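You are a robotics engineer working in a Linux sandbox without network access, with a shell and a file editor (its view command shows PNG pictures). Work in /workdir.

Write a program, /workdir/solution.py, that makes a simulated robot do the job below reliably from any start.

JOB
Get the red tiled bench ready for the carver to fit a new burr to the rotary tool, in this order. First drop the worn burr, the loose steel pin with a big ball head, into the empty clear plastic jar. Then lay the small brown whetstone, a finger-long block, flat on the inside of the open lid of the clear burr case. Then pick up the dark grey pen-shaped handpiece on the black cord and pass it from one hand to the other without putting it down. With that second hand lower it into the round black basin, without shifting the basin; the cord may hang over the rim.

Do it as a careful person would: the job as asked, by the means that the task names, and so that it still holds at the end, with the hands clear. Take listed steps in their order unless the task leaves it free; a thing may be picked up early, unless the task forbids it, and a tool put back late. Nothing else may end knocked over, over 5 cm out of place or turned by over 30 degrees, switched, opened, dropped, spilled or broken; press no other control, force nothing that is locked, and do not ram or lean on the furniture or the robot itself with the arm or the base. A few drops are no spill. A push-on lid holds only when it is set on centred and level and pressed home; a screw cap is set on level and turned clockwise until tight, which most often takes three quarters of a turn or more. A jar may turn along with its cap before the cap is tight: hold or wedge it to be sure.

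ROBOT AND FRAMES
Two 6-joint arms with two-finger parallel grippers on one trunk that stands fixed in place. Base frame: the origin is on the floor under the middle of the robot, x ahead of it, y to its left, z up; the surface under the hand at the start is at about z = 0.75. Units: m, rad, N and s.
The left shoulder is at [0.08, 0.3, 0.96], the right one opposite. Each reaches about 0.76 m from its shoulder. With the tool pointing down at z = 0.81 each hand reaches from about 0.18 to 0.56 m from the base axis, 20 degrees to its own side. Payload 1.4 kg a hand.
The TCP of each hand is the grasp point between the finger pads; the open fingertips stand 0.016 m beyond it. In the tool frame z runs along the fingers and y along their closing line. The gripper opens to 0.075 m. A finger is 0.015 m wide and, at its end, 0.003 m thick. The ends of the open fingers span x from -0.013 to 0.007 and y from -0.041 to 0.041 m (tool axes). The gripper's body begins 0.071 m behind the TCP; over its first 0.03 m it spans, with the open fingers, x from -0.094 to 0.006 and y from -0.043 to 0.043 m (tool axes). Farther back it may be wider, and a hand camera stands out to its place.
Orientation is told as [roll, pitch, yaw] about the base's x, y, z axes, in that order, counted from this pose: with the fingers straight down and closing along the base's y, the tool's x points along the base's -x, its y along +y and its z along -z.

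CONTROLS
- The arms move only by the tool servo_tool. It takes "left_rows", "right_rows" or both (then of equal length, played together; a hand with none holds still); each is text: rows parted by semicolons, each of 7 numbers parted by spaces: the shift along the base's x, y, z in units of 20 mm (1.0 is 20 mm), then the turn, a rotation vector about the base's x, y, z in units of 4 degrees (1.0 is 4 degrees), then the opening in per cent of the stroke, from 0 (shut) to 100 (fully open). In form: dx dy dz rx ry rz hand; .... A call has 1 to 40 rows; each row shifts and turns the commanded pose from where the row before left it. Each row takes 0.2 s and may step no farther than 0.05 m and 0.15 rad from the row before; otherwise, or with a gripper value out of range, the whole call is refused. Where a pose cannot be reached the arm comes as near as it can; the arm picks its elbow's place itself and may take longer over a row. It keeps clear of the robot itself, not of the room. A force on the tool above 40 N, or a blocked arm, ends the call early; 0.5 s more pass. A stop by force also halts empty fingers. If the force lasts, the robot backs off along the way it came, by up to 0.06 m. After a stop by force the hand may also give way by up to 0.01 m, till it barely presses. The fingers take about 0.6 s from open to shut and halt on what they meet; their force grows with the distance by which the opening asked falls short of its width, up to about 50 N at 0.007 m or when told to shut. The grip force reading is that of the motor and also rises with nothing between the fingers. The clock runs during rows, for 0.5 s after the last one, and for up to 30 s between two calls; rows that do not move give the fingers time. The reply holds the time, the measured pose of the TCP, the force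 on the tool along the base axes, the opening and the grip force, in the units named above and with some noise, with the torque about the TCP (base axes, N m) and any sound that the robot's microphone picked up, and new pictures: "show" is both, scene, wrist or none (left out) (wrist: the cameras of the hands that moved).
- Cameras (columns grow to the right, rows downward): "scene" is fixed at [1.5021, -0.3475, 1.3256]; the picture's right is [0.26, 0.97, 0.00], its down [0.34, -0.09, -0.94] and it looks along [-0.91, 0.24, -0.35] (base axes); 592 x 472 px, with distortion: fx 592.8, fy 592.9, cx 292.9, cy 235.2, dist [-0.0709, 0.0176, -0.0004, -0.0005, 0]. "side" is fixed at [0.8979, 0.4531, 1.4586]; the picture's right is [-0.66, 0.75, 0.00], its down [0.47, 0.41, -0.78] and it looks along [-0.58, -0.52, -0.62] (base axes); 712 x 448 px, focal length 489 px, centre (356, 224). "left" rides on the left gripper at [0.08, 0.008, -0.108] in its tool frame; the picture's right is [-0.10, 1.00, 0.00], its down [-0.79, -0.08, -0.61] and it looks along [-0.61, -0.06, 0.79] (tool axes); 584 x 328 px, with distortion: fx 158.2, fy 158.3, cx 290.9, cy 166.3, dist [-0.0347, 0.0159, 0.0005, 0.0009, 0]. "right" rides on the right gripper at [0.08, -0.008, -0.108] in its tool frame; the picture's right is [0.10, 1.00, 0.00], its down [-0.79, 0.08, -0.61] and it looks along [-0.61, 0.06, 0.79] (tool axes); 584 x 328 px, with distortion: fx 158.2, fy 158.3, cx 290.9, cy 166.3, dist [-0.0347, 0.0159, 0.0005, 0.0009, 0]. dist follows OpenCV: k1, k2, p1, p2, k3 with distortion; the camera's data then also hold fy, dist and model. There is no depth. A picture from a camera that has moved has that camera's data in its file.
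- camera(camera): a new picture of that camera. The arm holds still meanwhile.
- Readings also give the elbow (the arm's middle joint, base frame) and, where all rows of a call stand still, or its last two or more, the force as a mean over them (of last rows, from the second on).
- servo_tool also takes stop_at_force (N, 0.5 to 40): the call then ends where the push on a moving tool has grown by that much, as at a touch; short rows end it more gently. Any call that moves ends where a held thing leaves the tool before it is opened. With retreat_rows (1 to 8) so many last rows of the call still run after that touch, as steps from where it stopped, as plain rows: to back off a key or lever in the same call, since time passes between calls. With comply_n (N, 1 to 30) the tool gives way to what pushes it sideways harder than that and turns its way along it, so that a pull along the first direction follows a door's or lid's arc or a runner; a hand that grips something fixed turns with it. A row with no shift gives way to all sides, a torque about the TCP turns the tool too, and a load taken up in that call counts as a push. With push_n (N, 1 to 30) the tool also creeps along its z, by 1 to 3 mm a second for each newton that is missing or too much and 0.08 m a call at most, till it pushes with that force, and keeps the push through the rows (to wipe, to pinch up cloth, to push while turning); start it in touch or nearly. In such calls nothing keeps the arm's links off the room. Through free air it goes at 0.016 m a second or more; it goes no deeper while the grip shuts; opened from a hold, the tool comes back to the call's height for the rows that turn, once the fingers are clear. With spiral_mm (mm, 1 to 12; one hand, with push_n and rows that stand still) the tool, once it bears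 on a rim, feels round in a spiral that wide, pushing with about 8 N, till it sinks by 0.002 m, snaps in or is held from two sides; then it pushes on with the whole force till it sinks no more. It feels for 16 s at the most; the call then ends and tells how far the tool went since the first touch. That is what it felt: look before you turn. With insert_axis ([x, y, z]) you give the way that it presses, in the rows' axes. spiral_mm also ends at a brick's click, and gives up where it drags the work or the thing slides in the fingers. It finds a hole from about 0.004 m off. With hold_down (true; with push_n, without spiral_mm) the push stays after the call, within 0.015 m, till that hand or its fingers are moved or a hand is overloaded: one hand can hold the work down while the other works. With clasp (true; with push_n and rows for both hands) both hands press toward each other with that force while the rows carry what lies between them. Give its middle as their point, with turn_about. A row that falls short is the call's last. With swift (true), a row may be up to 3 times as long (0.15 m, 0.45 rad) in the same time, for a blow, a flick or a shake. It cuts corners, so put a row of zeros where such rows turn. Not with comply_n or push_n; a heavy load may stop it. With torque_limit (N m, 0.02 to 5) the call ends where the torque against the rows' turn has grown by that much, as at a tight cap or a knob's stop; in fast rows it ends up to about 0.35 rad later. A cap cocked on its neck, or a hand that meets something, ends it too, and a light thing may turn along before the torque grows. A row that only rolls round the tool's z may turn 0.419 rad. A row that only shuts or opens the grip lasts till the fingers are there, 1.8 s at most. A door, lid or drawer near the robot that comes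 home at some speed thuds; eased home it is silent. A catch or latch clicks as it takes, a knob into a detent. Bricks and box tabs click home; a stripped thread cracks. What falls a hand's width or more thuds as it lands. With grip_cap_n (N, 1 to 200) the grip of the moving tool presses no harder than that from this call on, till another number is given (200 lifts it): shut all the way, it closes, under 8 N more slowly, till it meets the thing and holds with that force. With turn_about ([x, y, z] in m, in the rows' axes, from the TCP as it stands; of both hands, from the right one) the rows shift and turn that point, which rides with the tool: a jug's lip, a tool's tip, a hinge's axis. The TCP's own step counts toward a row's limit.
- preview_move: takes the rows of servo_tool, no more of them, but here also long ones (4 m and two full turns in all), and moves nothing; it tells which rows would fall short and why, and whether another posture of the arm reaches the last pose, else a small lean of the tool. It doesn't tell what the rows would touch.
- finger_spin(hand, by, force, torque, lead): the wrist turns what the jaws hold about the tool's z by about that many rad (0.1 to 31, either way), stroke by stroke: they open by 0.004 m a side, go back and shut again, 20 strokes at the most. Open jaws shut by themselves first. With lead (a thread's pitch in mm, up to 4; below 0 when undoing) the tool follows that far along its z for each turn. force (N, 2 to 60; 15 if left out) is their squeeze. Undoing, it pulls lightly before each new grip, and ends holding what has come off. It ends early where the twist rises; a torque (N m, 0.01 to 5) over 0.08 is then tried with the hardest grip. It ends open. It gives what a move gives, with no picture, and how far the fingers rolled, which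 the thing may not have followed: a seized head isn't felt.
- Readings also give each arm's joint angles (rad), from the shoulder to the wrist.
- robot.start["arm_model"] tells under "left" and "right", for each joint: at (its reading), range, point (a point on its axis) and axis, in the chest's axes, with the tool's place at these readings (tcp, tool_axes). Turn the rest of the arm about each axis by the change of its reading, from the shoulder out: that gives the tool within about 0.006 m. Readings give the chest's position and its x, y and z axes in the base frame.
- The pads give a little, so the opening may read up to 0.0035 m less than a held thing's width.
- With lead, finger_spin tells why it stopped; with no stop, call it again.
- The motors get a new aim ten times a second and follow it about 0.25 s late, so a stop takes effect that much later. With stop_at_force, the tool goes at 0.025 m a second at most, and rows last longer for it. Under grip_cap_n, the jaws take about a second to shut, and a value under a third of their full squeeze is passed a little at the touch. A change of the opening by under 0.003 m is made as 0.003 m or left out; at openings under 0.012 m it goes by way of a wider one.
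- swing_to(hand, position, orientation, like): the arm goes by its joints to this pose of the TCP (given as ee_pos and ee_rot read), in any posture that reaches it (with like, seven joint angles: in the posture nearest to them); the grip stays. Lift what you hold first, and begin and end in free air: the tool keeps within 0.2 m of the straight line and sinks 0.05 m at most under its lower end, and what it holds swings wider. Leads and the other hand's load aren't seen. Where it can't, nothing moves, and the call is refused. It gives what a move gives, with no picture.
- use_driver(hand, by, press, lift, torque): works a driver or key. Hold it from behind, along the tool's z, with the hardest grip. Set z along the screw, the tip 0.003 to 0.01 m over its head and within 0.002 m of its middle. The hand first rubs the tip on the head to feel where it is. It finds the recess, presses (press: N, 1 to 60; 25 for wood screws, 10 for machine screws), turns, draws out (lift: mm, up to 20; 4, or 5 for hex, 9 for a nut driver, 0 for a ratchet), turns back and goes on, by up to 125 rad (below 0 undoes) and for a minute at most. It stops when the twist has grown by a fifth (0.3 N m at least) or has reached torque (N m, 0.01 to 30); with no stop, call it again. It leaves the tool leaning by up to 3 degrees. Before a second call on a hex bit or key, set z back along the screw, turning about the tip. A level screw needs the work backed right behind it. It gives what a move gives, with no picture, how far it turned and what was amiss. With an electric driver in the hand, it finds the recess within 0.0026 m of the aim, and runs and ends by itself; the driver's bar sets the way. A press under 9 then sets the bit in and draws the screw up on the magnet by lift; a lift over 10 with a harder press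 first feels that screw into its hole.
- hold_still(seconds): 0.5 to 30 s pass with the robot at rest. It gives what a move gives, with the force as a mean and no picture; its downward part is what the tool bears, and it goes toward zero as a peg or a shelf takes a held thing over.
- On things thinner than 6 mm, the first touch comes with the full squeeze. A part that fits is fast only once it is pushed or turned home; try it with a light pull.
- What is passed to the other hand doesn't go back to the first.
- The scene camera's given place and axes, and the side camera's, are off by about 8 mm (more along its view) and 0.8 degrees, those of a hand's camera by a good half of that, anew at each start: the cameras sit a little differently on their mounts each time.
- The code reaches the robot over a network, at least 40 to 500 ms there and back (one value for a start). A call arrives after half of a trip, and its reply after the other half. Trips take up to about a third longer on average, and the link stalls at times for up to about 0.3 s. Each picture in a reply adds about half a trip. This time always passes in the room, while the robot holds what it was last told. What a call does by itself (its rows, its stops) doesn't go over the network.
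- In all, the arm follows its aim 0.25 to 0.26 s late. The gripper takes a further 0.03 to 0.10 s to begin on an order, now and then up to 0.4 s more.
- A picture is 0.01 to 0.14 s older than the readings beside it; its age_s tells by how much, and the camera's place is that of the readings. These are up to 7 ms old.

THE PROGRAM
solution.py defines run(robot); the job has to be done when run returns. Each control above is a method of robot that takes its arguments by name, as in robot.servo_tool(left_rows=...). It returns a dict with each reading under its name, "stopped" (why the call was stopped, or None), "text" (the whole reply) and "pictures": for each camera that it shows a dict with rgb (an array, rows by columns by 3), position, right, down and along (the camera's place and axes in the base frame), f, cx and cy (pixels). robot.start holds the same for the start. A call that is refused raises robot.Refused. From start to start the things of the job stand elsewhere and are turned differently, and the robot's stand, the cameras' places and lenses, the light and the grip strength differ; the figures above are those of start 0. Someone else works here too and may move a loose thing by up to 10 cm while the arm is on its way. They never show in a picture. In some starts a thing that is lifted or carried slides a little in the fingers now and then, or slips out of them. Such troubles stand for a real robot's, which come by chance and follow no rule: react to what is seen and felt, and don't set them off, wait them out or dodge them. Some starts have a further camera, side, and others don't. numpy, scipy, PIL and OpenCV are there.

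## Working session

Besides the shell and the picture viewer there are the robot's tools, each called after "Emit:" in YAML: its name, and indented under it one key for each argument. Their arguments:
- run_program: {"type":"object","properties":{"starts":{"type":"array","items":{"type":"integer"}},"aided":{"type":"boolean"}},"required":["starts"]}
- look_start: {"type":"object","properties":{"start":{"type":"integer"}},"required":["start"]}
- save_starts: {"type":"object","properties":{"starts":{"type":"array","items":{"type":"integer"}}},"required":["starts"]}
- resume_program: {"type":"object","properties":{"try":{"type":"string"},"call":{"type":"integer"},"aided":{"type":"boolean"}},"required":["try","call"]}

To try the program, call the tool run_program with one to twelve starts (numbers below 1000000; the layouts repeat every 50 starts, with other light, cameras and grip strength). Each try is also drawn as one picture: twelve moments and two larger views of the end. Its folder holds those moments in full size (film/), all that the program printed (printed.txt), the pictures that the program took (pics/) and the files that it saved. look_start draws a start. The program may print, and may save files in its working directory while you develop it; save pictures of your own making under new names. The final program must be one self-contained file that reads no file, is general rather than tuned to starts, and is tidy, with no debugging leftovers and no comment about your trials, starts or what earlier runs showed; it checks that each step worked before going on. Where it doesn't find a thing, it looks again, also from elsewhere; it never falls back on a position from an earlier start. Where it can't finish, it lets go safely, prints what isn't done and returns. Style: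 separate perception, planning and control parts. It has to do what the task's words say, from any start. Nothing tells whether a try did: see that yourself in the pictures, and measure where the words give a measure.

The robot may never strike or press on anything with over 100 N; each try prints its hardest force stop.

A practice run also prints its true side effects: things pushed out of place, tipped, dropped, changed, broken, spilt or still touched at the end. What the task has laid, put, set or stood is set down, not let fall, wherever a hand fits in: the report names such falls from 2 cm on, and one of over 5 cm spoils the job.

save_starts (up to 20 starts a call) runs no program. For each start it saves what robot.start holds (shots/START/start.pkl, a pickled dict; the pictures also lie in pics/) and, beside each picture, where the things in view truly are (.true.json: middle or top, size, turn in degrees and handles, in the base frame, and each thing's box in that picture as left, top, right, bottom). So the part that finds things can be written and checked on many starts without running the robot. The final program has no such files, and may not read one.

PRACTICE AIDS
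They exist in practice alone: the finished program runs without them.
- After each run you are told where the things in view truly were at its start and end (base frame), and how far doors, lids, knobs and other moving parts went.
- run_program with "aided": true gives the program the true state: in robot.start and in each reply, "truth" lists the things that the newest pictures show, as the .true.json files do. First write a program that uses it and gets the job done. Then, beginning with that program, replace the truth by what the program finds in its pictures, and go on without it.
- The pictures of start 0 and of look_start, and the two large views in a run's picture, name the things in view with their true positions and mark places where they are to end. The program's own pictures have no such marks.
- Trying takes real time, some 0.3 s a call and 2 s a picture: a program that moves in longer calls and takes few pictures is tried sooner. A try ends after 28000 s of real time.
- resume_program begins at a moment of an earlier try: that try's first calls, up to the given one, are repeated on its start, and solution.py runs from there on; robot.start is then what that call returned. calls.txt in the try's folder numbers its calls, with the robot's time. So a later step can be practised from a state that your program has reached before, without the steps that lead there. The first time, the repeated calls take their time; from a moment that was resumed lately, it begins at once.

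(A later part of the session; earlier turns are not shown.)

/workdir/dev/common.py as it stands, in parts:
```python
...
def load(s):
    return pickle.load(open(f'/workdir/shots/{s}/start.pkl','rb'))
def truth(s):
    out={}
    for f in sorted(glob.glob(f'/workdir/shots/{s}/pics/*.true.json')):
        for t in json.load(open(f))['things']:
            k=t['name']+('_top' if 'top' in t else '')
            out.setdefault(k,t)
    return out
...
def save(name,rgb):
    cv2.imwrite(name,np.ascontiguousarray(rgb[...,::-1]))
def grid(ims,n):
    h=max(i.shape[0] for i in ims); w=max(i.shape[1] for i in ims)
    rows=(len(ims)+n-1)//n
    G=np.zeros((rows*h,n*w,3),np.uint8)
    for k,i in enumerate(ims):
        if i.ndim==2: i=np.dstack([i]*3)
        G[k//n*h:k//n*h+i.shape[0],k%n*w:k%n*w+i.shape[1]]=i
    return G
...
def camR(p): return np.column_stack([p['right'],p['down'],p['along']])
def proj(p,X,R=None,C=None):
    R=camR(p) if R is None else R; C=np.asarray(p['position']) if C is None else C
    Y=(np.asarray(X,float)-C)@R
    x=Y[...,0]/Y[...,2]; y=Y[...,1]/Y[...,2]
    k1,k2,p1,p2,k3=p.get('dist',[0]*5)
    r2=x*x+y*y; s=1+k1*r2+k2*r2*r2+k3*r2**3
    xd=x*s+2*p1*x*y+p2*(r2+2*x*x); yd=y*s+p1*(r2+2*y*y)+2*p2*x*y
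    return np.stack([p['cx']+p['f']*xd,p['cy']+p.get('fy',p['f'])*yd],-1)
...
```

View /workdir/dev/g1.png

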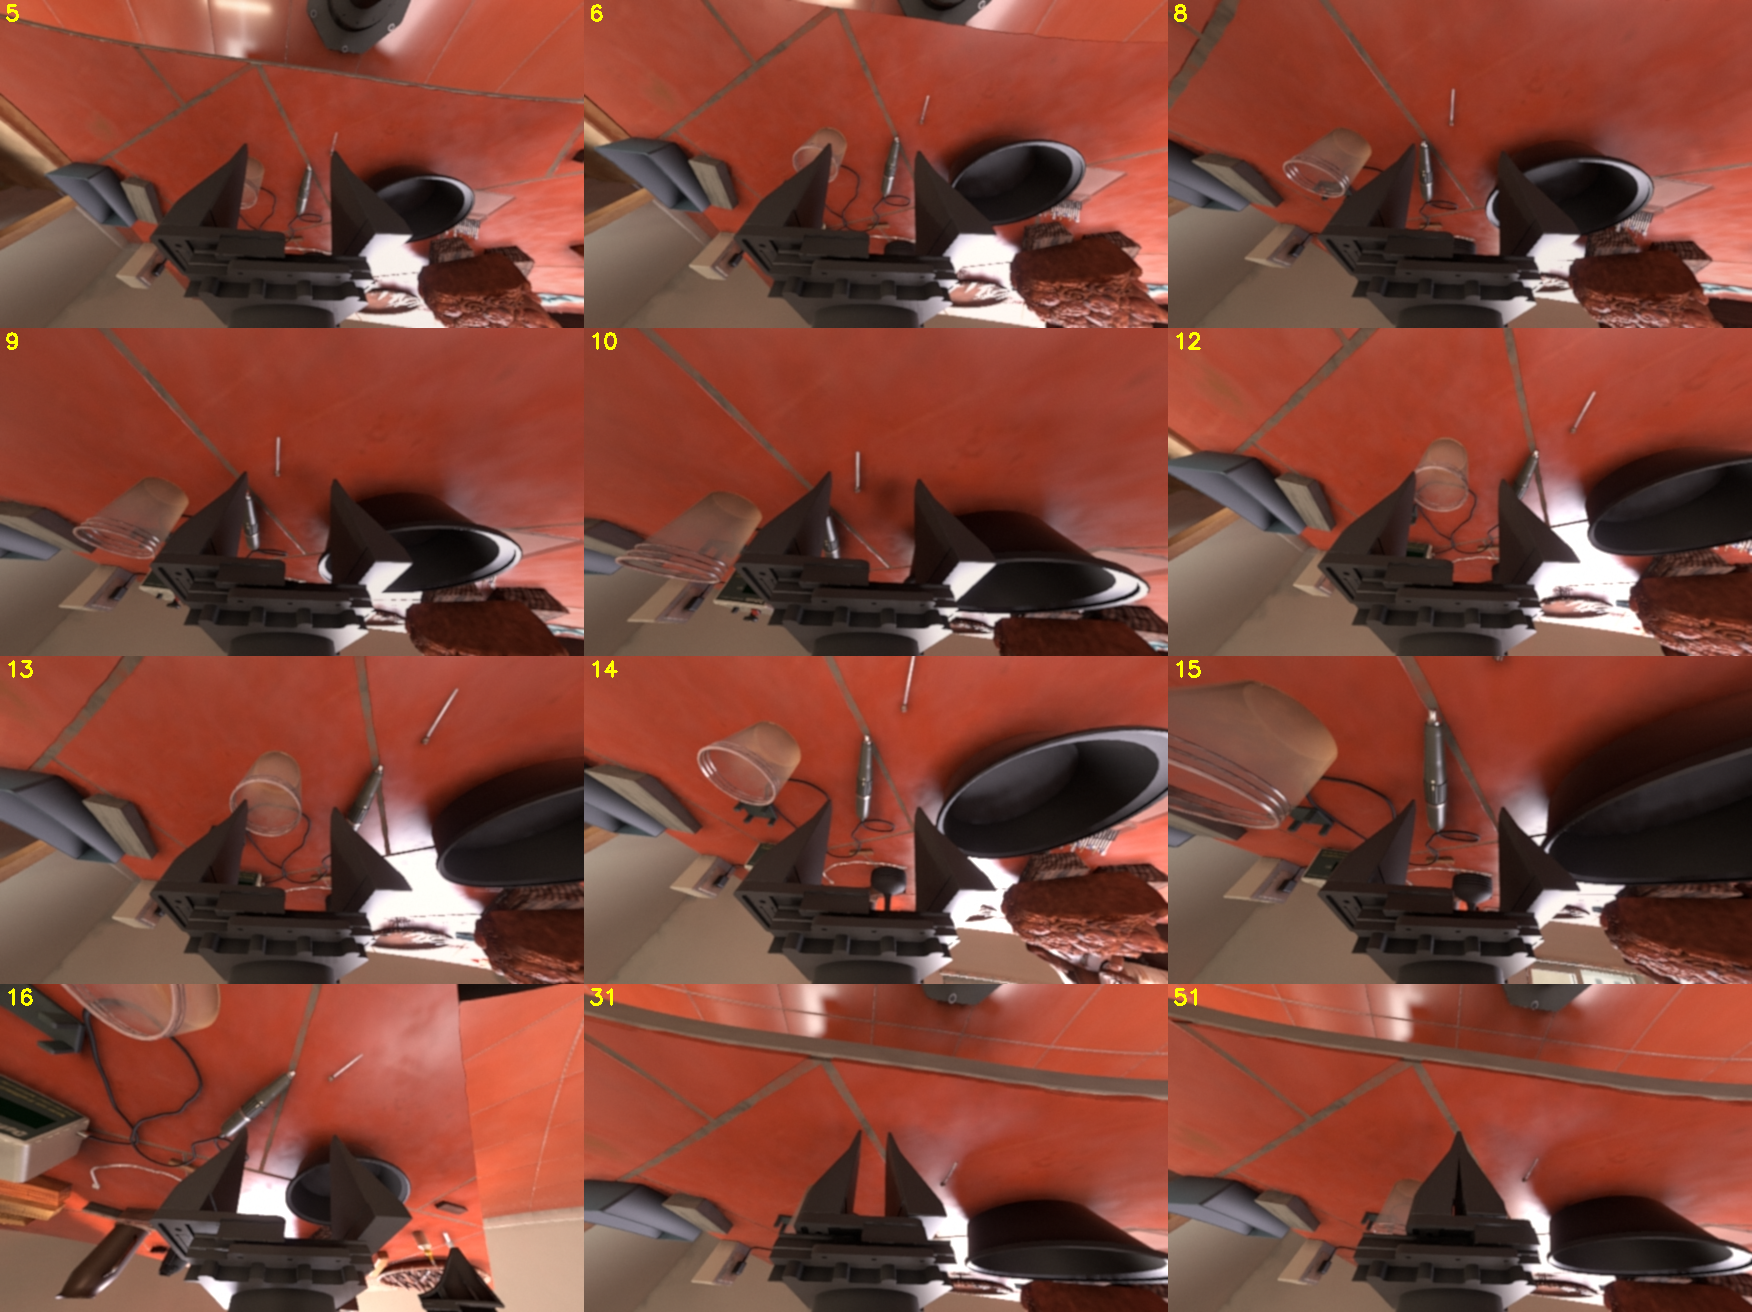

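View /workdir/dev/g2.png

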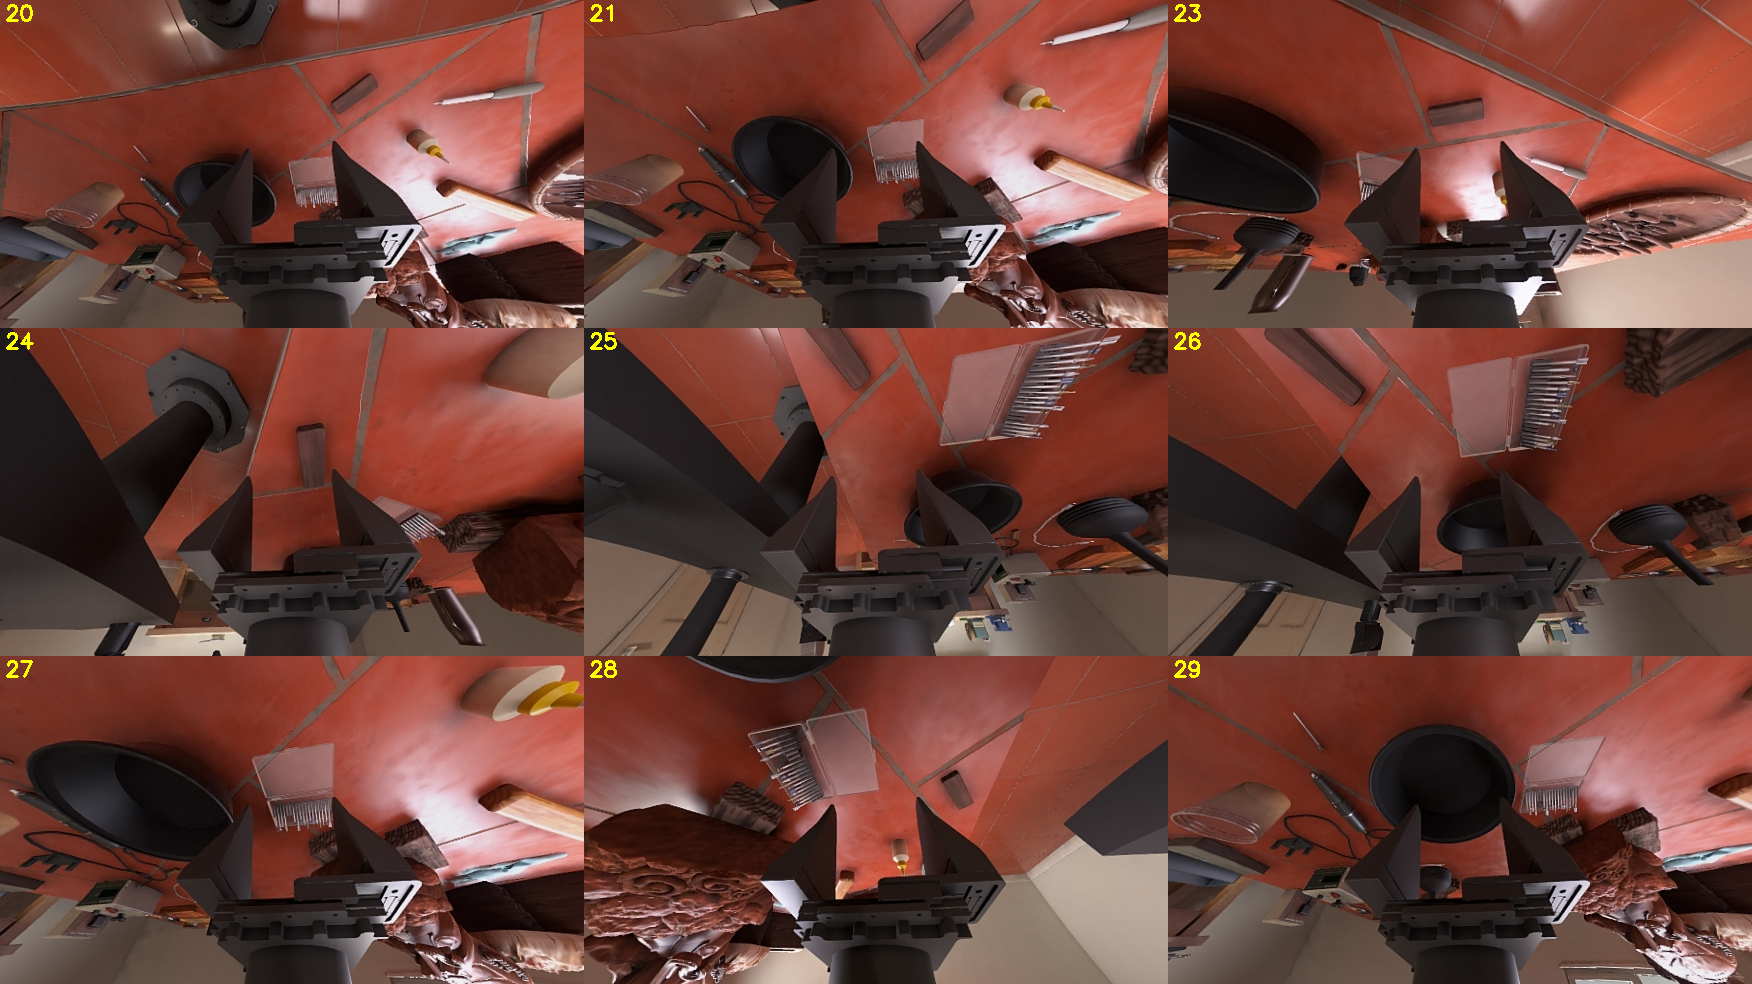

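```bash
cd /workdir/dev; ls ../runs/003_start1/pics | head -8; ls ../runs/003_start1/pics | wc -l; python3 -c "
from common import *
L=pickle.load(open('../runs/003_start1/log.pkl','rb'))
def up(im,box,k=4,g=0.6):
    x0,y0,x1,y1=box
    im=cv2.resize(im[y0:y1,x0:x1],None,fx=k,fy=k,interpolation=cv2.INTER_CUBIC)
    im=(255*(im/255.)**g).astype(np.uint8)
    for x in range((x0+19)//20*20,x1,20):
        cv2.line(im,(int((x-x0+.5)*k),0),(int((x-x0+.5)*k),8),(255,255,0)); cv2.putText(im,str(x),(int((x-x0)*k)-12,20),0,0.4,(255,255,0))
    for y in range((y0+19)//20*20,y1,20):
        cv2.line(im,(0,int((y-y0+.5)*k)),(8,int((y-y0+.5)*k)),(255,255,0)); cv2.putText(im,str(y),(10,int((y-y0)*k)+5),0,0.4,(255,255,0))
    return im
import inspect
a=up(L[5][2]['pictures']['right']['rgb'],(140,130,430,328),3)
b=up(L[51][2]['pictures']['right']['rgb'],(140,130,430,328),3)
c=up(load(19)['pictures']['scene']['rgb'],(110,0,410,240),3)
d=up(L[27][2]['pictures']['left']['rgb'],(140,130,430,328),3)
save('g1.png',grid([a,b,c,d],2))
"
cat >> common.py <<'E'
def up(im,box,k=4,g=0.6):
    x0,y0,x1,y1=box
    im=cv2.resize(im[y0:y1,x0:x1],None,fx=k,fy=k,interpolation=cv2.INTER_CUBIC)
    im=(255*(im/255.)**g).astype(np.uint8)
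    for x in range((x0+19)//20*20,x1,20):
        cv2.line(im,(int((x-x0+.5)*k),0),(int((x-x0+.5)*k),8),(255,255,0)); cv2.putText(im,str(x),(int((x-x0)*k)-12,20),0,0.4,(255,255,0))
    for y in range((y0+19)//20*20,y1,20):
        cv2.line(im,(0,int((y-y0+.5)*k)),(8,int((y-y0+.5)*k)),(255,255,0)); cv2.putText(im,str(y),(10,int((y-y0)*k)+5),0,0.4,(255,255,0))
    return im
def ray(p,uv):
    K=np.array([[p['f'],0,p['cx']],[0,p.get('fy',p['f']),p['cy']],[0,0,1]])
    n=cv2.undistortPointsIter(np.array(uv,float).reshape(-1,1,2),K,np.array(p.get('dist',[0.]*5),float),None,None,(3,50,1e-9)).reshape(-1,2)
    return np.c_[n,np.ones(len(n))]@camR(p).T
DOWN=np.diag([-1.,1.,-1.])
def tool(o,side):
    return np.array(o[side+'_ee_pos']),Rot.from_euler('xyz',o[side+'_ee_rot']).as_matrix()@DOWN
E
```

```text
000_left.json
000_left.png
000_right.json
000_right.png
000_scene.json
000_scene.png
000_side.json
000_side.png
68
```

View /workdir/dev/g1.png

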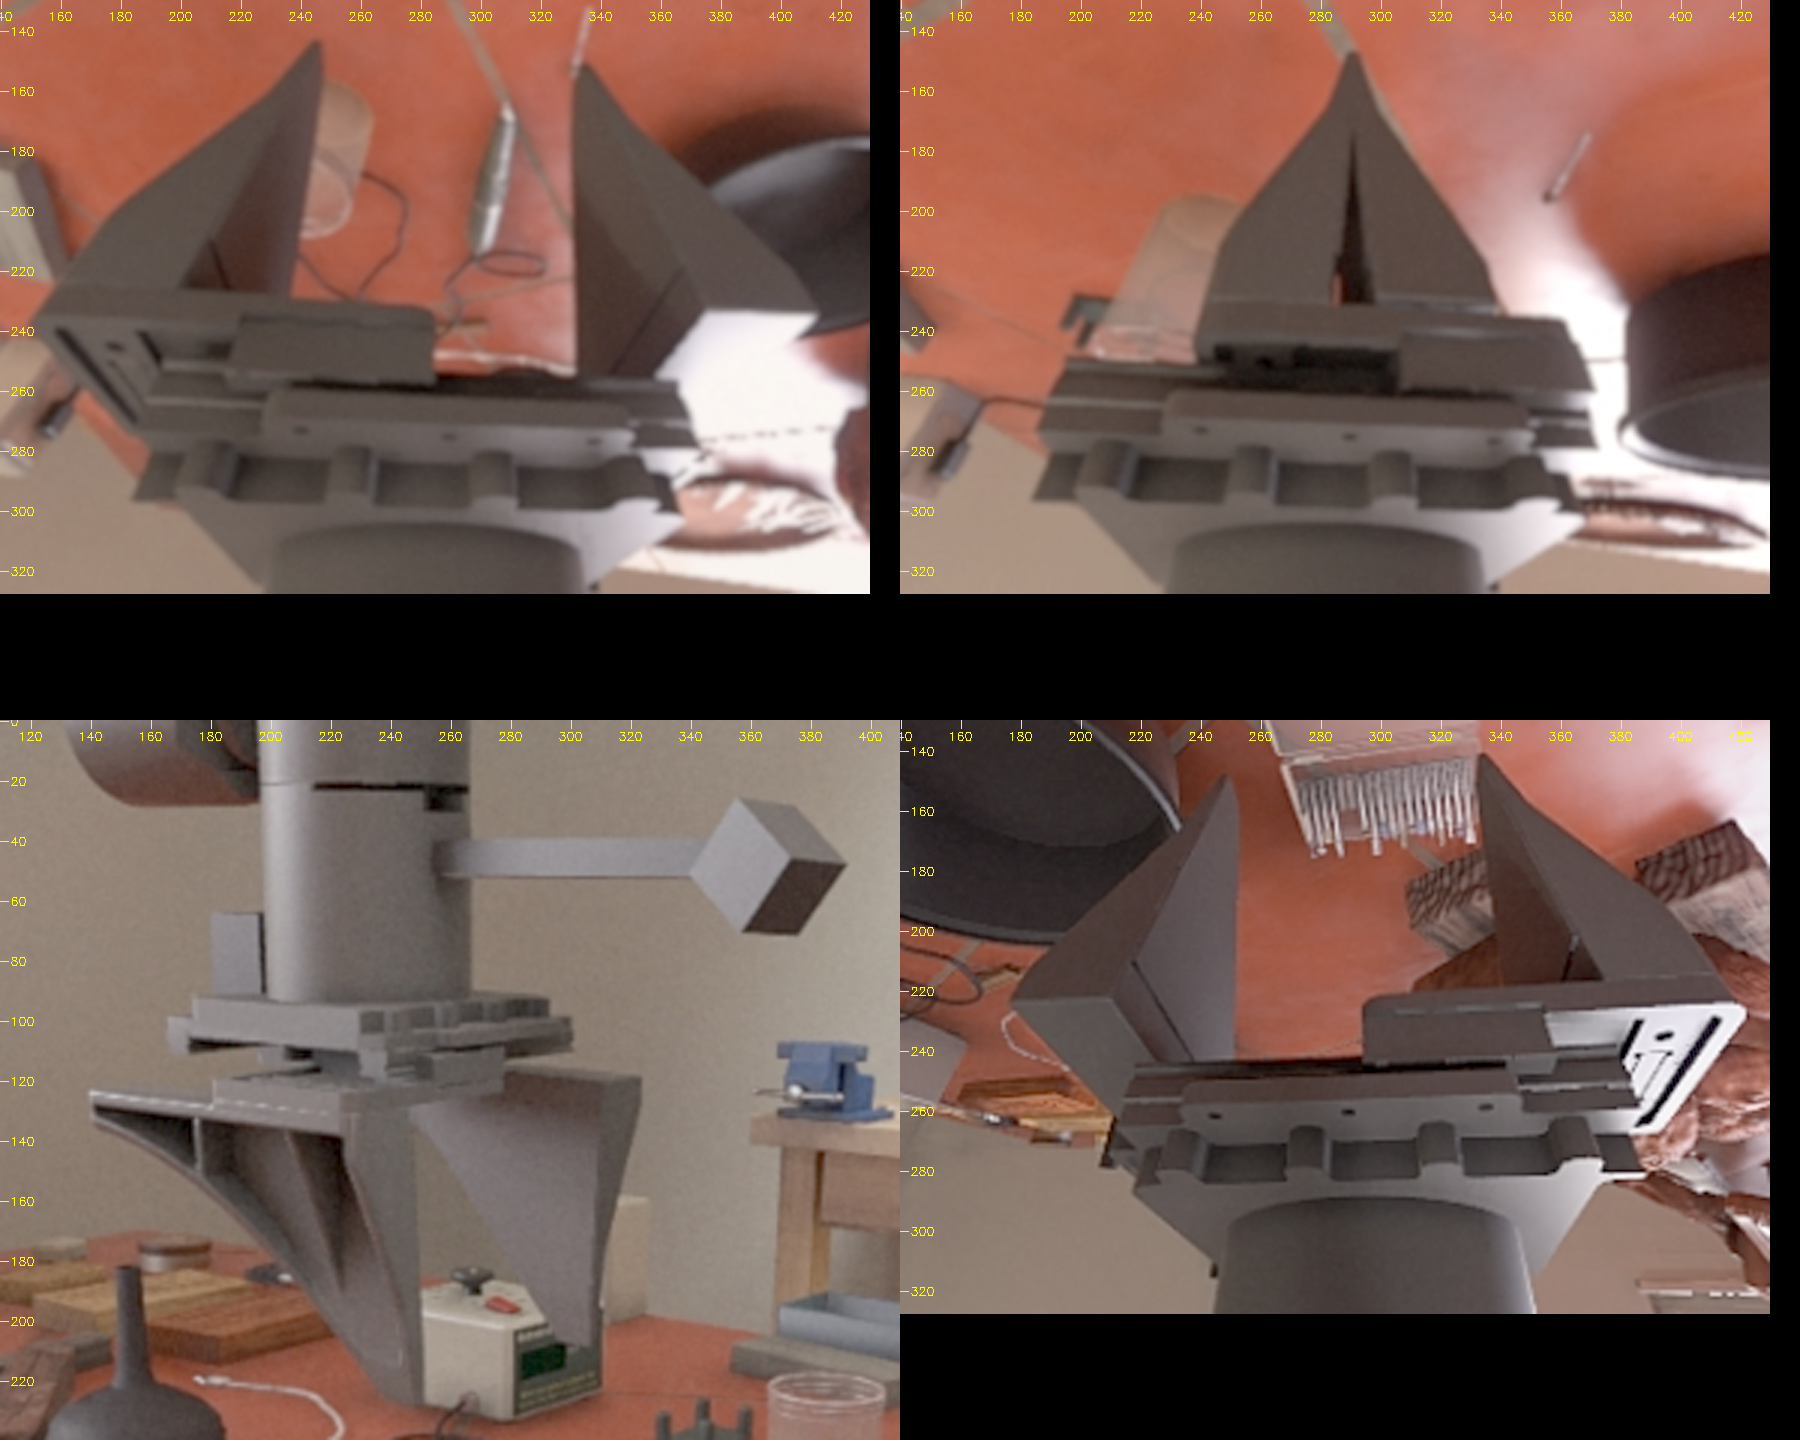

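```bash
cd /workdir/dev; python3 -c "
from common import *
np.set_printoptions(precision=4,suppress=True)
L=pickle.load(open('../runs/003_start1/log.pkl','rb'))
o=L[5][2]; p=dict(o['pictures']['right']); t,R=tool(o,'right')
q=dict(p); q['position']=R.T@(p['position']-t)
for k in('right','down','along'): q[k]=R.T@p[k]
print(q['position'],camR(q).T)
def tri(a,b,dy):
    da=ray(q,a)[0]; db=ray(q,b)[0]
    s=np.linalg.lstsq(np.c_[da,-db],np.array([0,dy,0]),rcond=None)[0]
    return q['position']+s[0]*da
print('tip R',tri((335,151),(292.5,147.5),0.0375),'tip L',tri((245,143.5),(289.5,147),-0.0375))
print('root outer R',tri((411,234),(340,232),0.0375),'root inner R',tri((375,233),(298,231),0.0375))
print('knee R',tri((403,219),(333,213),0.0375),'knee L',tri((176,202),(247,210),-0.0375))
print('carriage L end',tri((283,240),(363,243),-0.0375))
print(proj(q,[[0.006,0.039,0.016],[0.006,-0.039,0.016],[0,0.039,0.016],[-0.006,0.039,0.016]]))
# side view
d=load(19); p=d['pictures']['scene']; t,R=tool(d,'left')
def onplane(uv,y):
    r=ray(p,uv)[0]@R; c=R.T@(p['position']-t); return c+r*(y-c[1])/r[1]
for n,uv,y in [('tip back',(249,228),0.039),('tip front',(236,227),0.039),('root far',(140,126),0.045),('root near outer',(225,133),0.06),('root near inner',(249,131),0.042),('mid',(175,150),0.043),('mid2',(215,195),0.04),('cam centre',(366,49),0.008),('cam low',(358,71),0.018),('cam back',(391,47),0),('motor low',(165,28),0.02),('motor far',(133,10),0.0),('plate',(166,108),0.045),('cyl l',(198,50),0),('cyl r',(266,70),0)]:
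    print(n,onplane(uv,y))
print(d['arm_model']['left'])
"

```

```text
[ 0.0802 -0.0074 -0.1079] [[ 0.0961  0.9954 -0.0015]
 [-0.7872  0.0752 -0.6121]
 [-0.6091  0.0601  0.7907]]
tip R [0.0101 0.0385 0.0098] tip L [ 0.011  -0.0392  0.0084]
root outer R [ 0.0102  0.0613 -0.0661] root inner R [ 0.0127  0.04   -0.0679]
knee R [ 0.0146  0.0578 -0.0604] knee L [ 0.0097 -0.0613 -0.0545]
carriage L end [ 0.0104 -0.0042 -0.0721]
[[332.9253 151.1906]
 [247.6193 144.1683]
 [331.3032 156.5425]
 [329.7549 161.6433]]
tip back [0.0068 0.039  0.0086]
tip front [-0.0069  0.039   0.0099]
root far [-0.1116  0.045  -0.0644]
root near outer [ 0.0045  0.06   -0.0648]
root near inner [ 0.0113  0.042  -0.0654]
mid [-0.0701  0.043  -0.0464]
mid2 [-0.0281  0.04   -0.0132]
cam centre [ 0.0878  0.008  -0.122 ]
cam low [ 0.088   0.018  -0.1073]
cam back [ 0.1023  0.     -0.1232]
motor low [-0.1029  0.02   -0.1456]
motor far [-0.1713  0.     -0.1675]
plate [-0.0764  0.045  -0.0802]
cyl l [-0.0845  0.     -0.1277]
cyl r [-0.0078  0.     -0.1096]
{'at': [0.00436, 0.08535, 0.0, 1.52716, 1.52856, 1.57202, -0.00506], 'range': [[-2.58309, 3.01942], [-1.53589, 2.05949], [0.0, 0.0], [0.03491, 3.05433], [-1.53589, 1.53589], [0.03491, 3.10669], [-2.05949, 2.05949]], 'point': [[0.06, 0.3, -0.0409], [0.08, 0.2999, 0.0], [0.08, 0.2999, 0.0], [0.1025, 0.2998, 0.263], [0.3498, 0.2987, 0.3127], [0.3894, 0.2985, 0.2388], [0.3499, 0.2988, 0.2034]], 'axis': [[0.0, 0.0, -1.0], [0.0044, 1.0, 0.0], [0.0, 0.0, 0.0], [0.0044, 1.0, 0.0], [0.0044, 1.0, 0.0], [1.0, -0.0044, 0.0005], [-0.0005, -0.0013, 1.0]], 'slides': [False, False, False, False, False, False, False], 'tcp': [0.3059, 0.2994, 0.0724], 'tool_axes': [[-1.0, 0.0095, -0.0005], [0.0095, 1.0, 0.0013], [0.0005, 0.0013, -1.0]]}
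```

```bash
cd /workdir/dev; python3 -c "
from common import *
L=pickle.load(open('../runs/003_start1/log.pkl','rb'))
ims=[]
# sharpest views of the handpiece, jar, basin and case in fixed cameras
def crop(s,cam,P,half,k):
    p=load(s)['pictures'][cam]; u,v=proj(p,P).astype(int)
    return up(p['rgb'],(max(u-half[0],0),max(v-half[1],0),u+half[0],v+half[1]),k,0.7)
T=truth(21); ims.append(crop(21,'scene',T['rotary handpiece']['centre'],(75,45),6))
T=truth(22); ims.append(crop(22,'scene',T['rotary handpiece']['centre'],(75,45),6))
ims.append(up(L[15][2]['pictures']['right']['rgb'],(200,45,350,135+45),6,0.7)[:540])
ims.append(up(L[16][2]['pictures']['right']['rgb'],(205,65,375,167),5,0.7))
T=truth(20); ims.append(crop(20,'scene',T['plastic jar_top']['top']+np.array([0,0,0.04]),(75,50),5))
T=truth(19); ims.append(crop(19,'scene',T['burr case lid_top']['top']+np.array([0.03,0,0.01]),(90,50),5))
save('g1.png',grid(ims,2))
"

```

```text
(no output)
```

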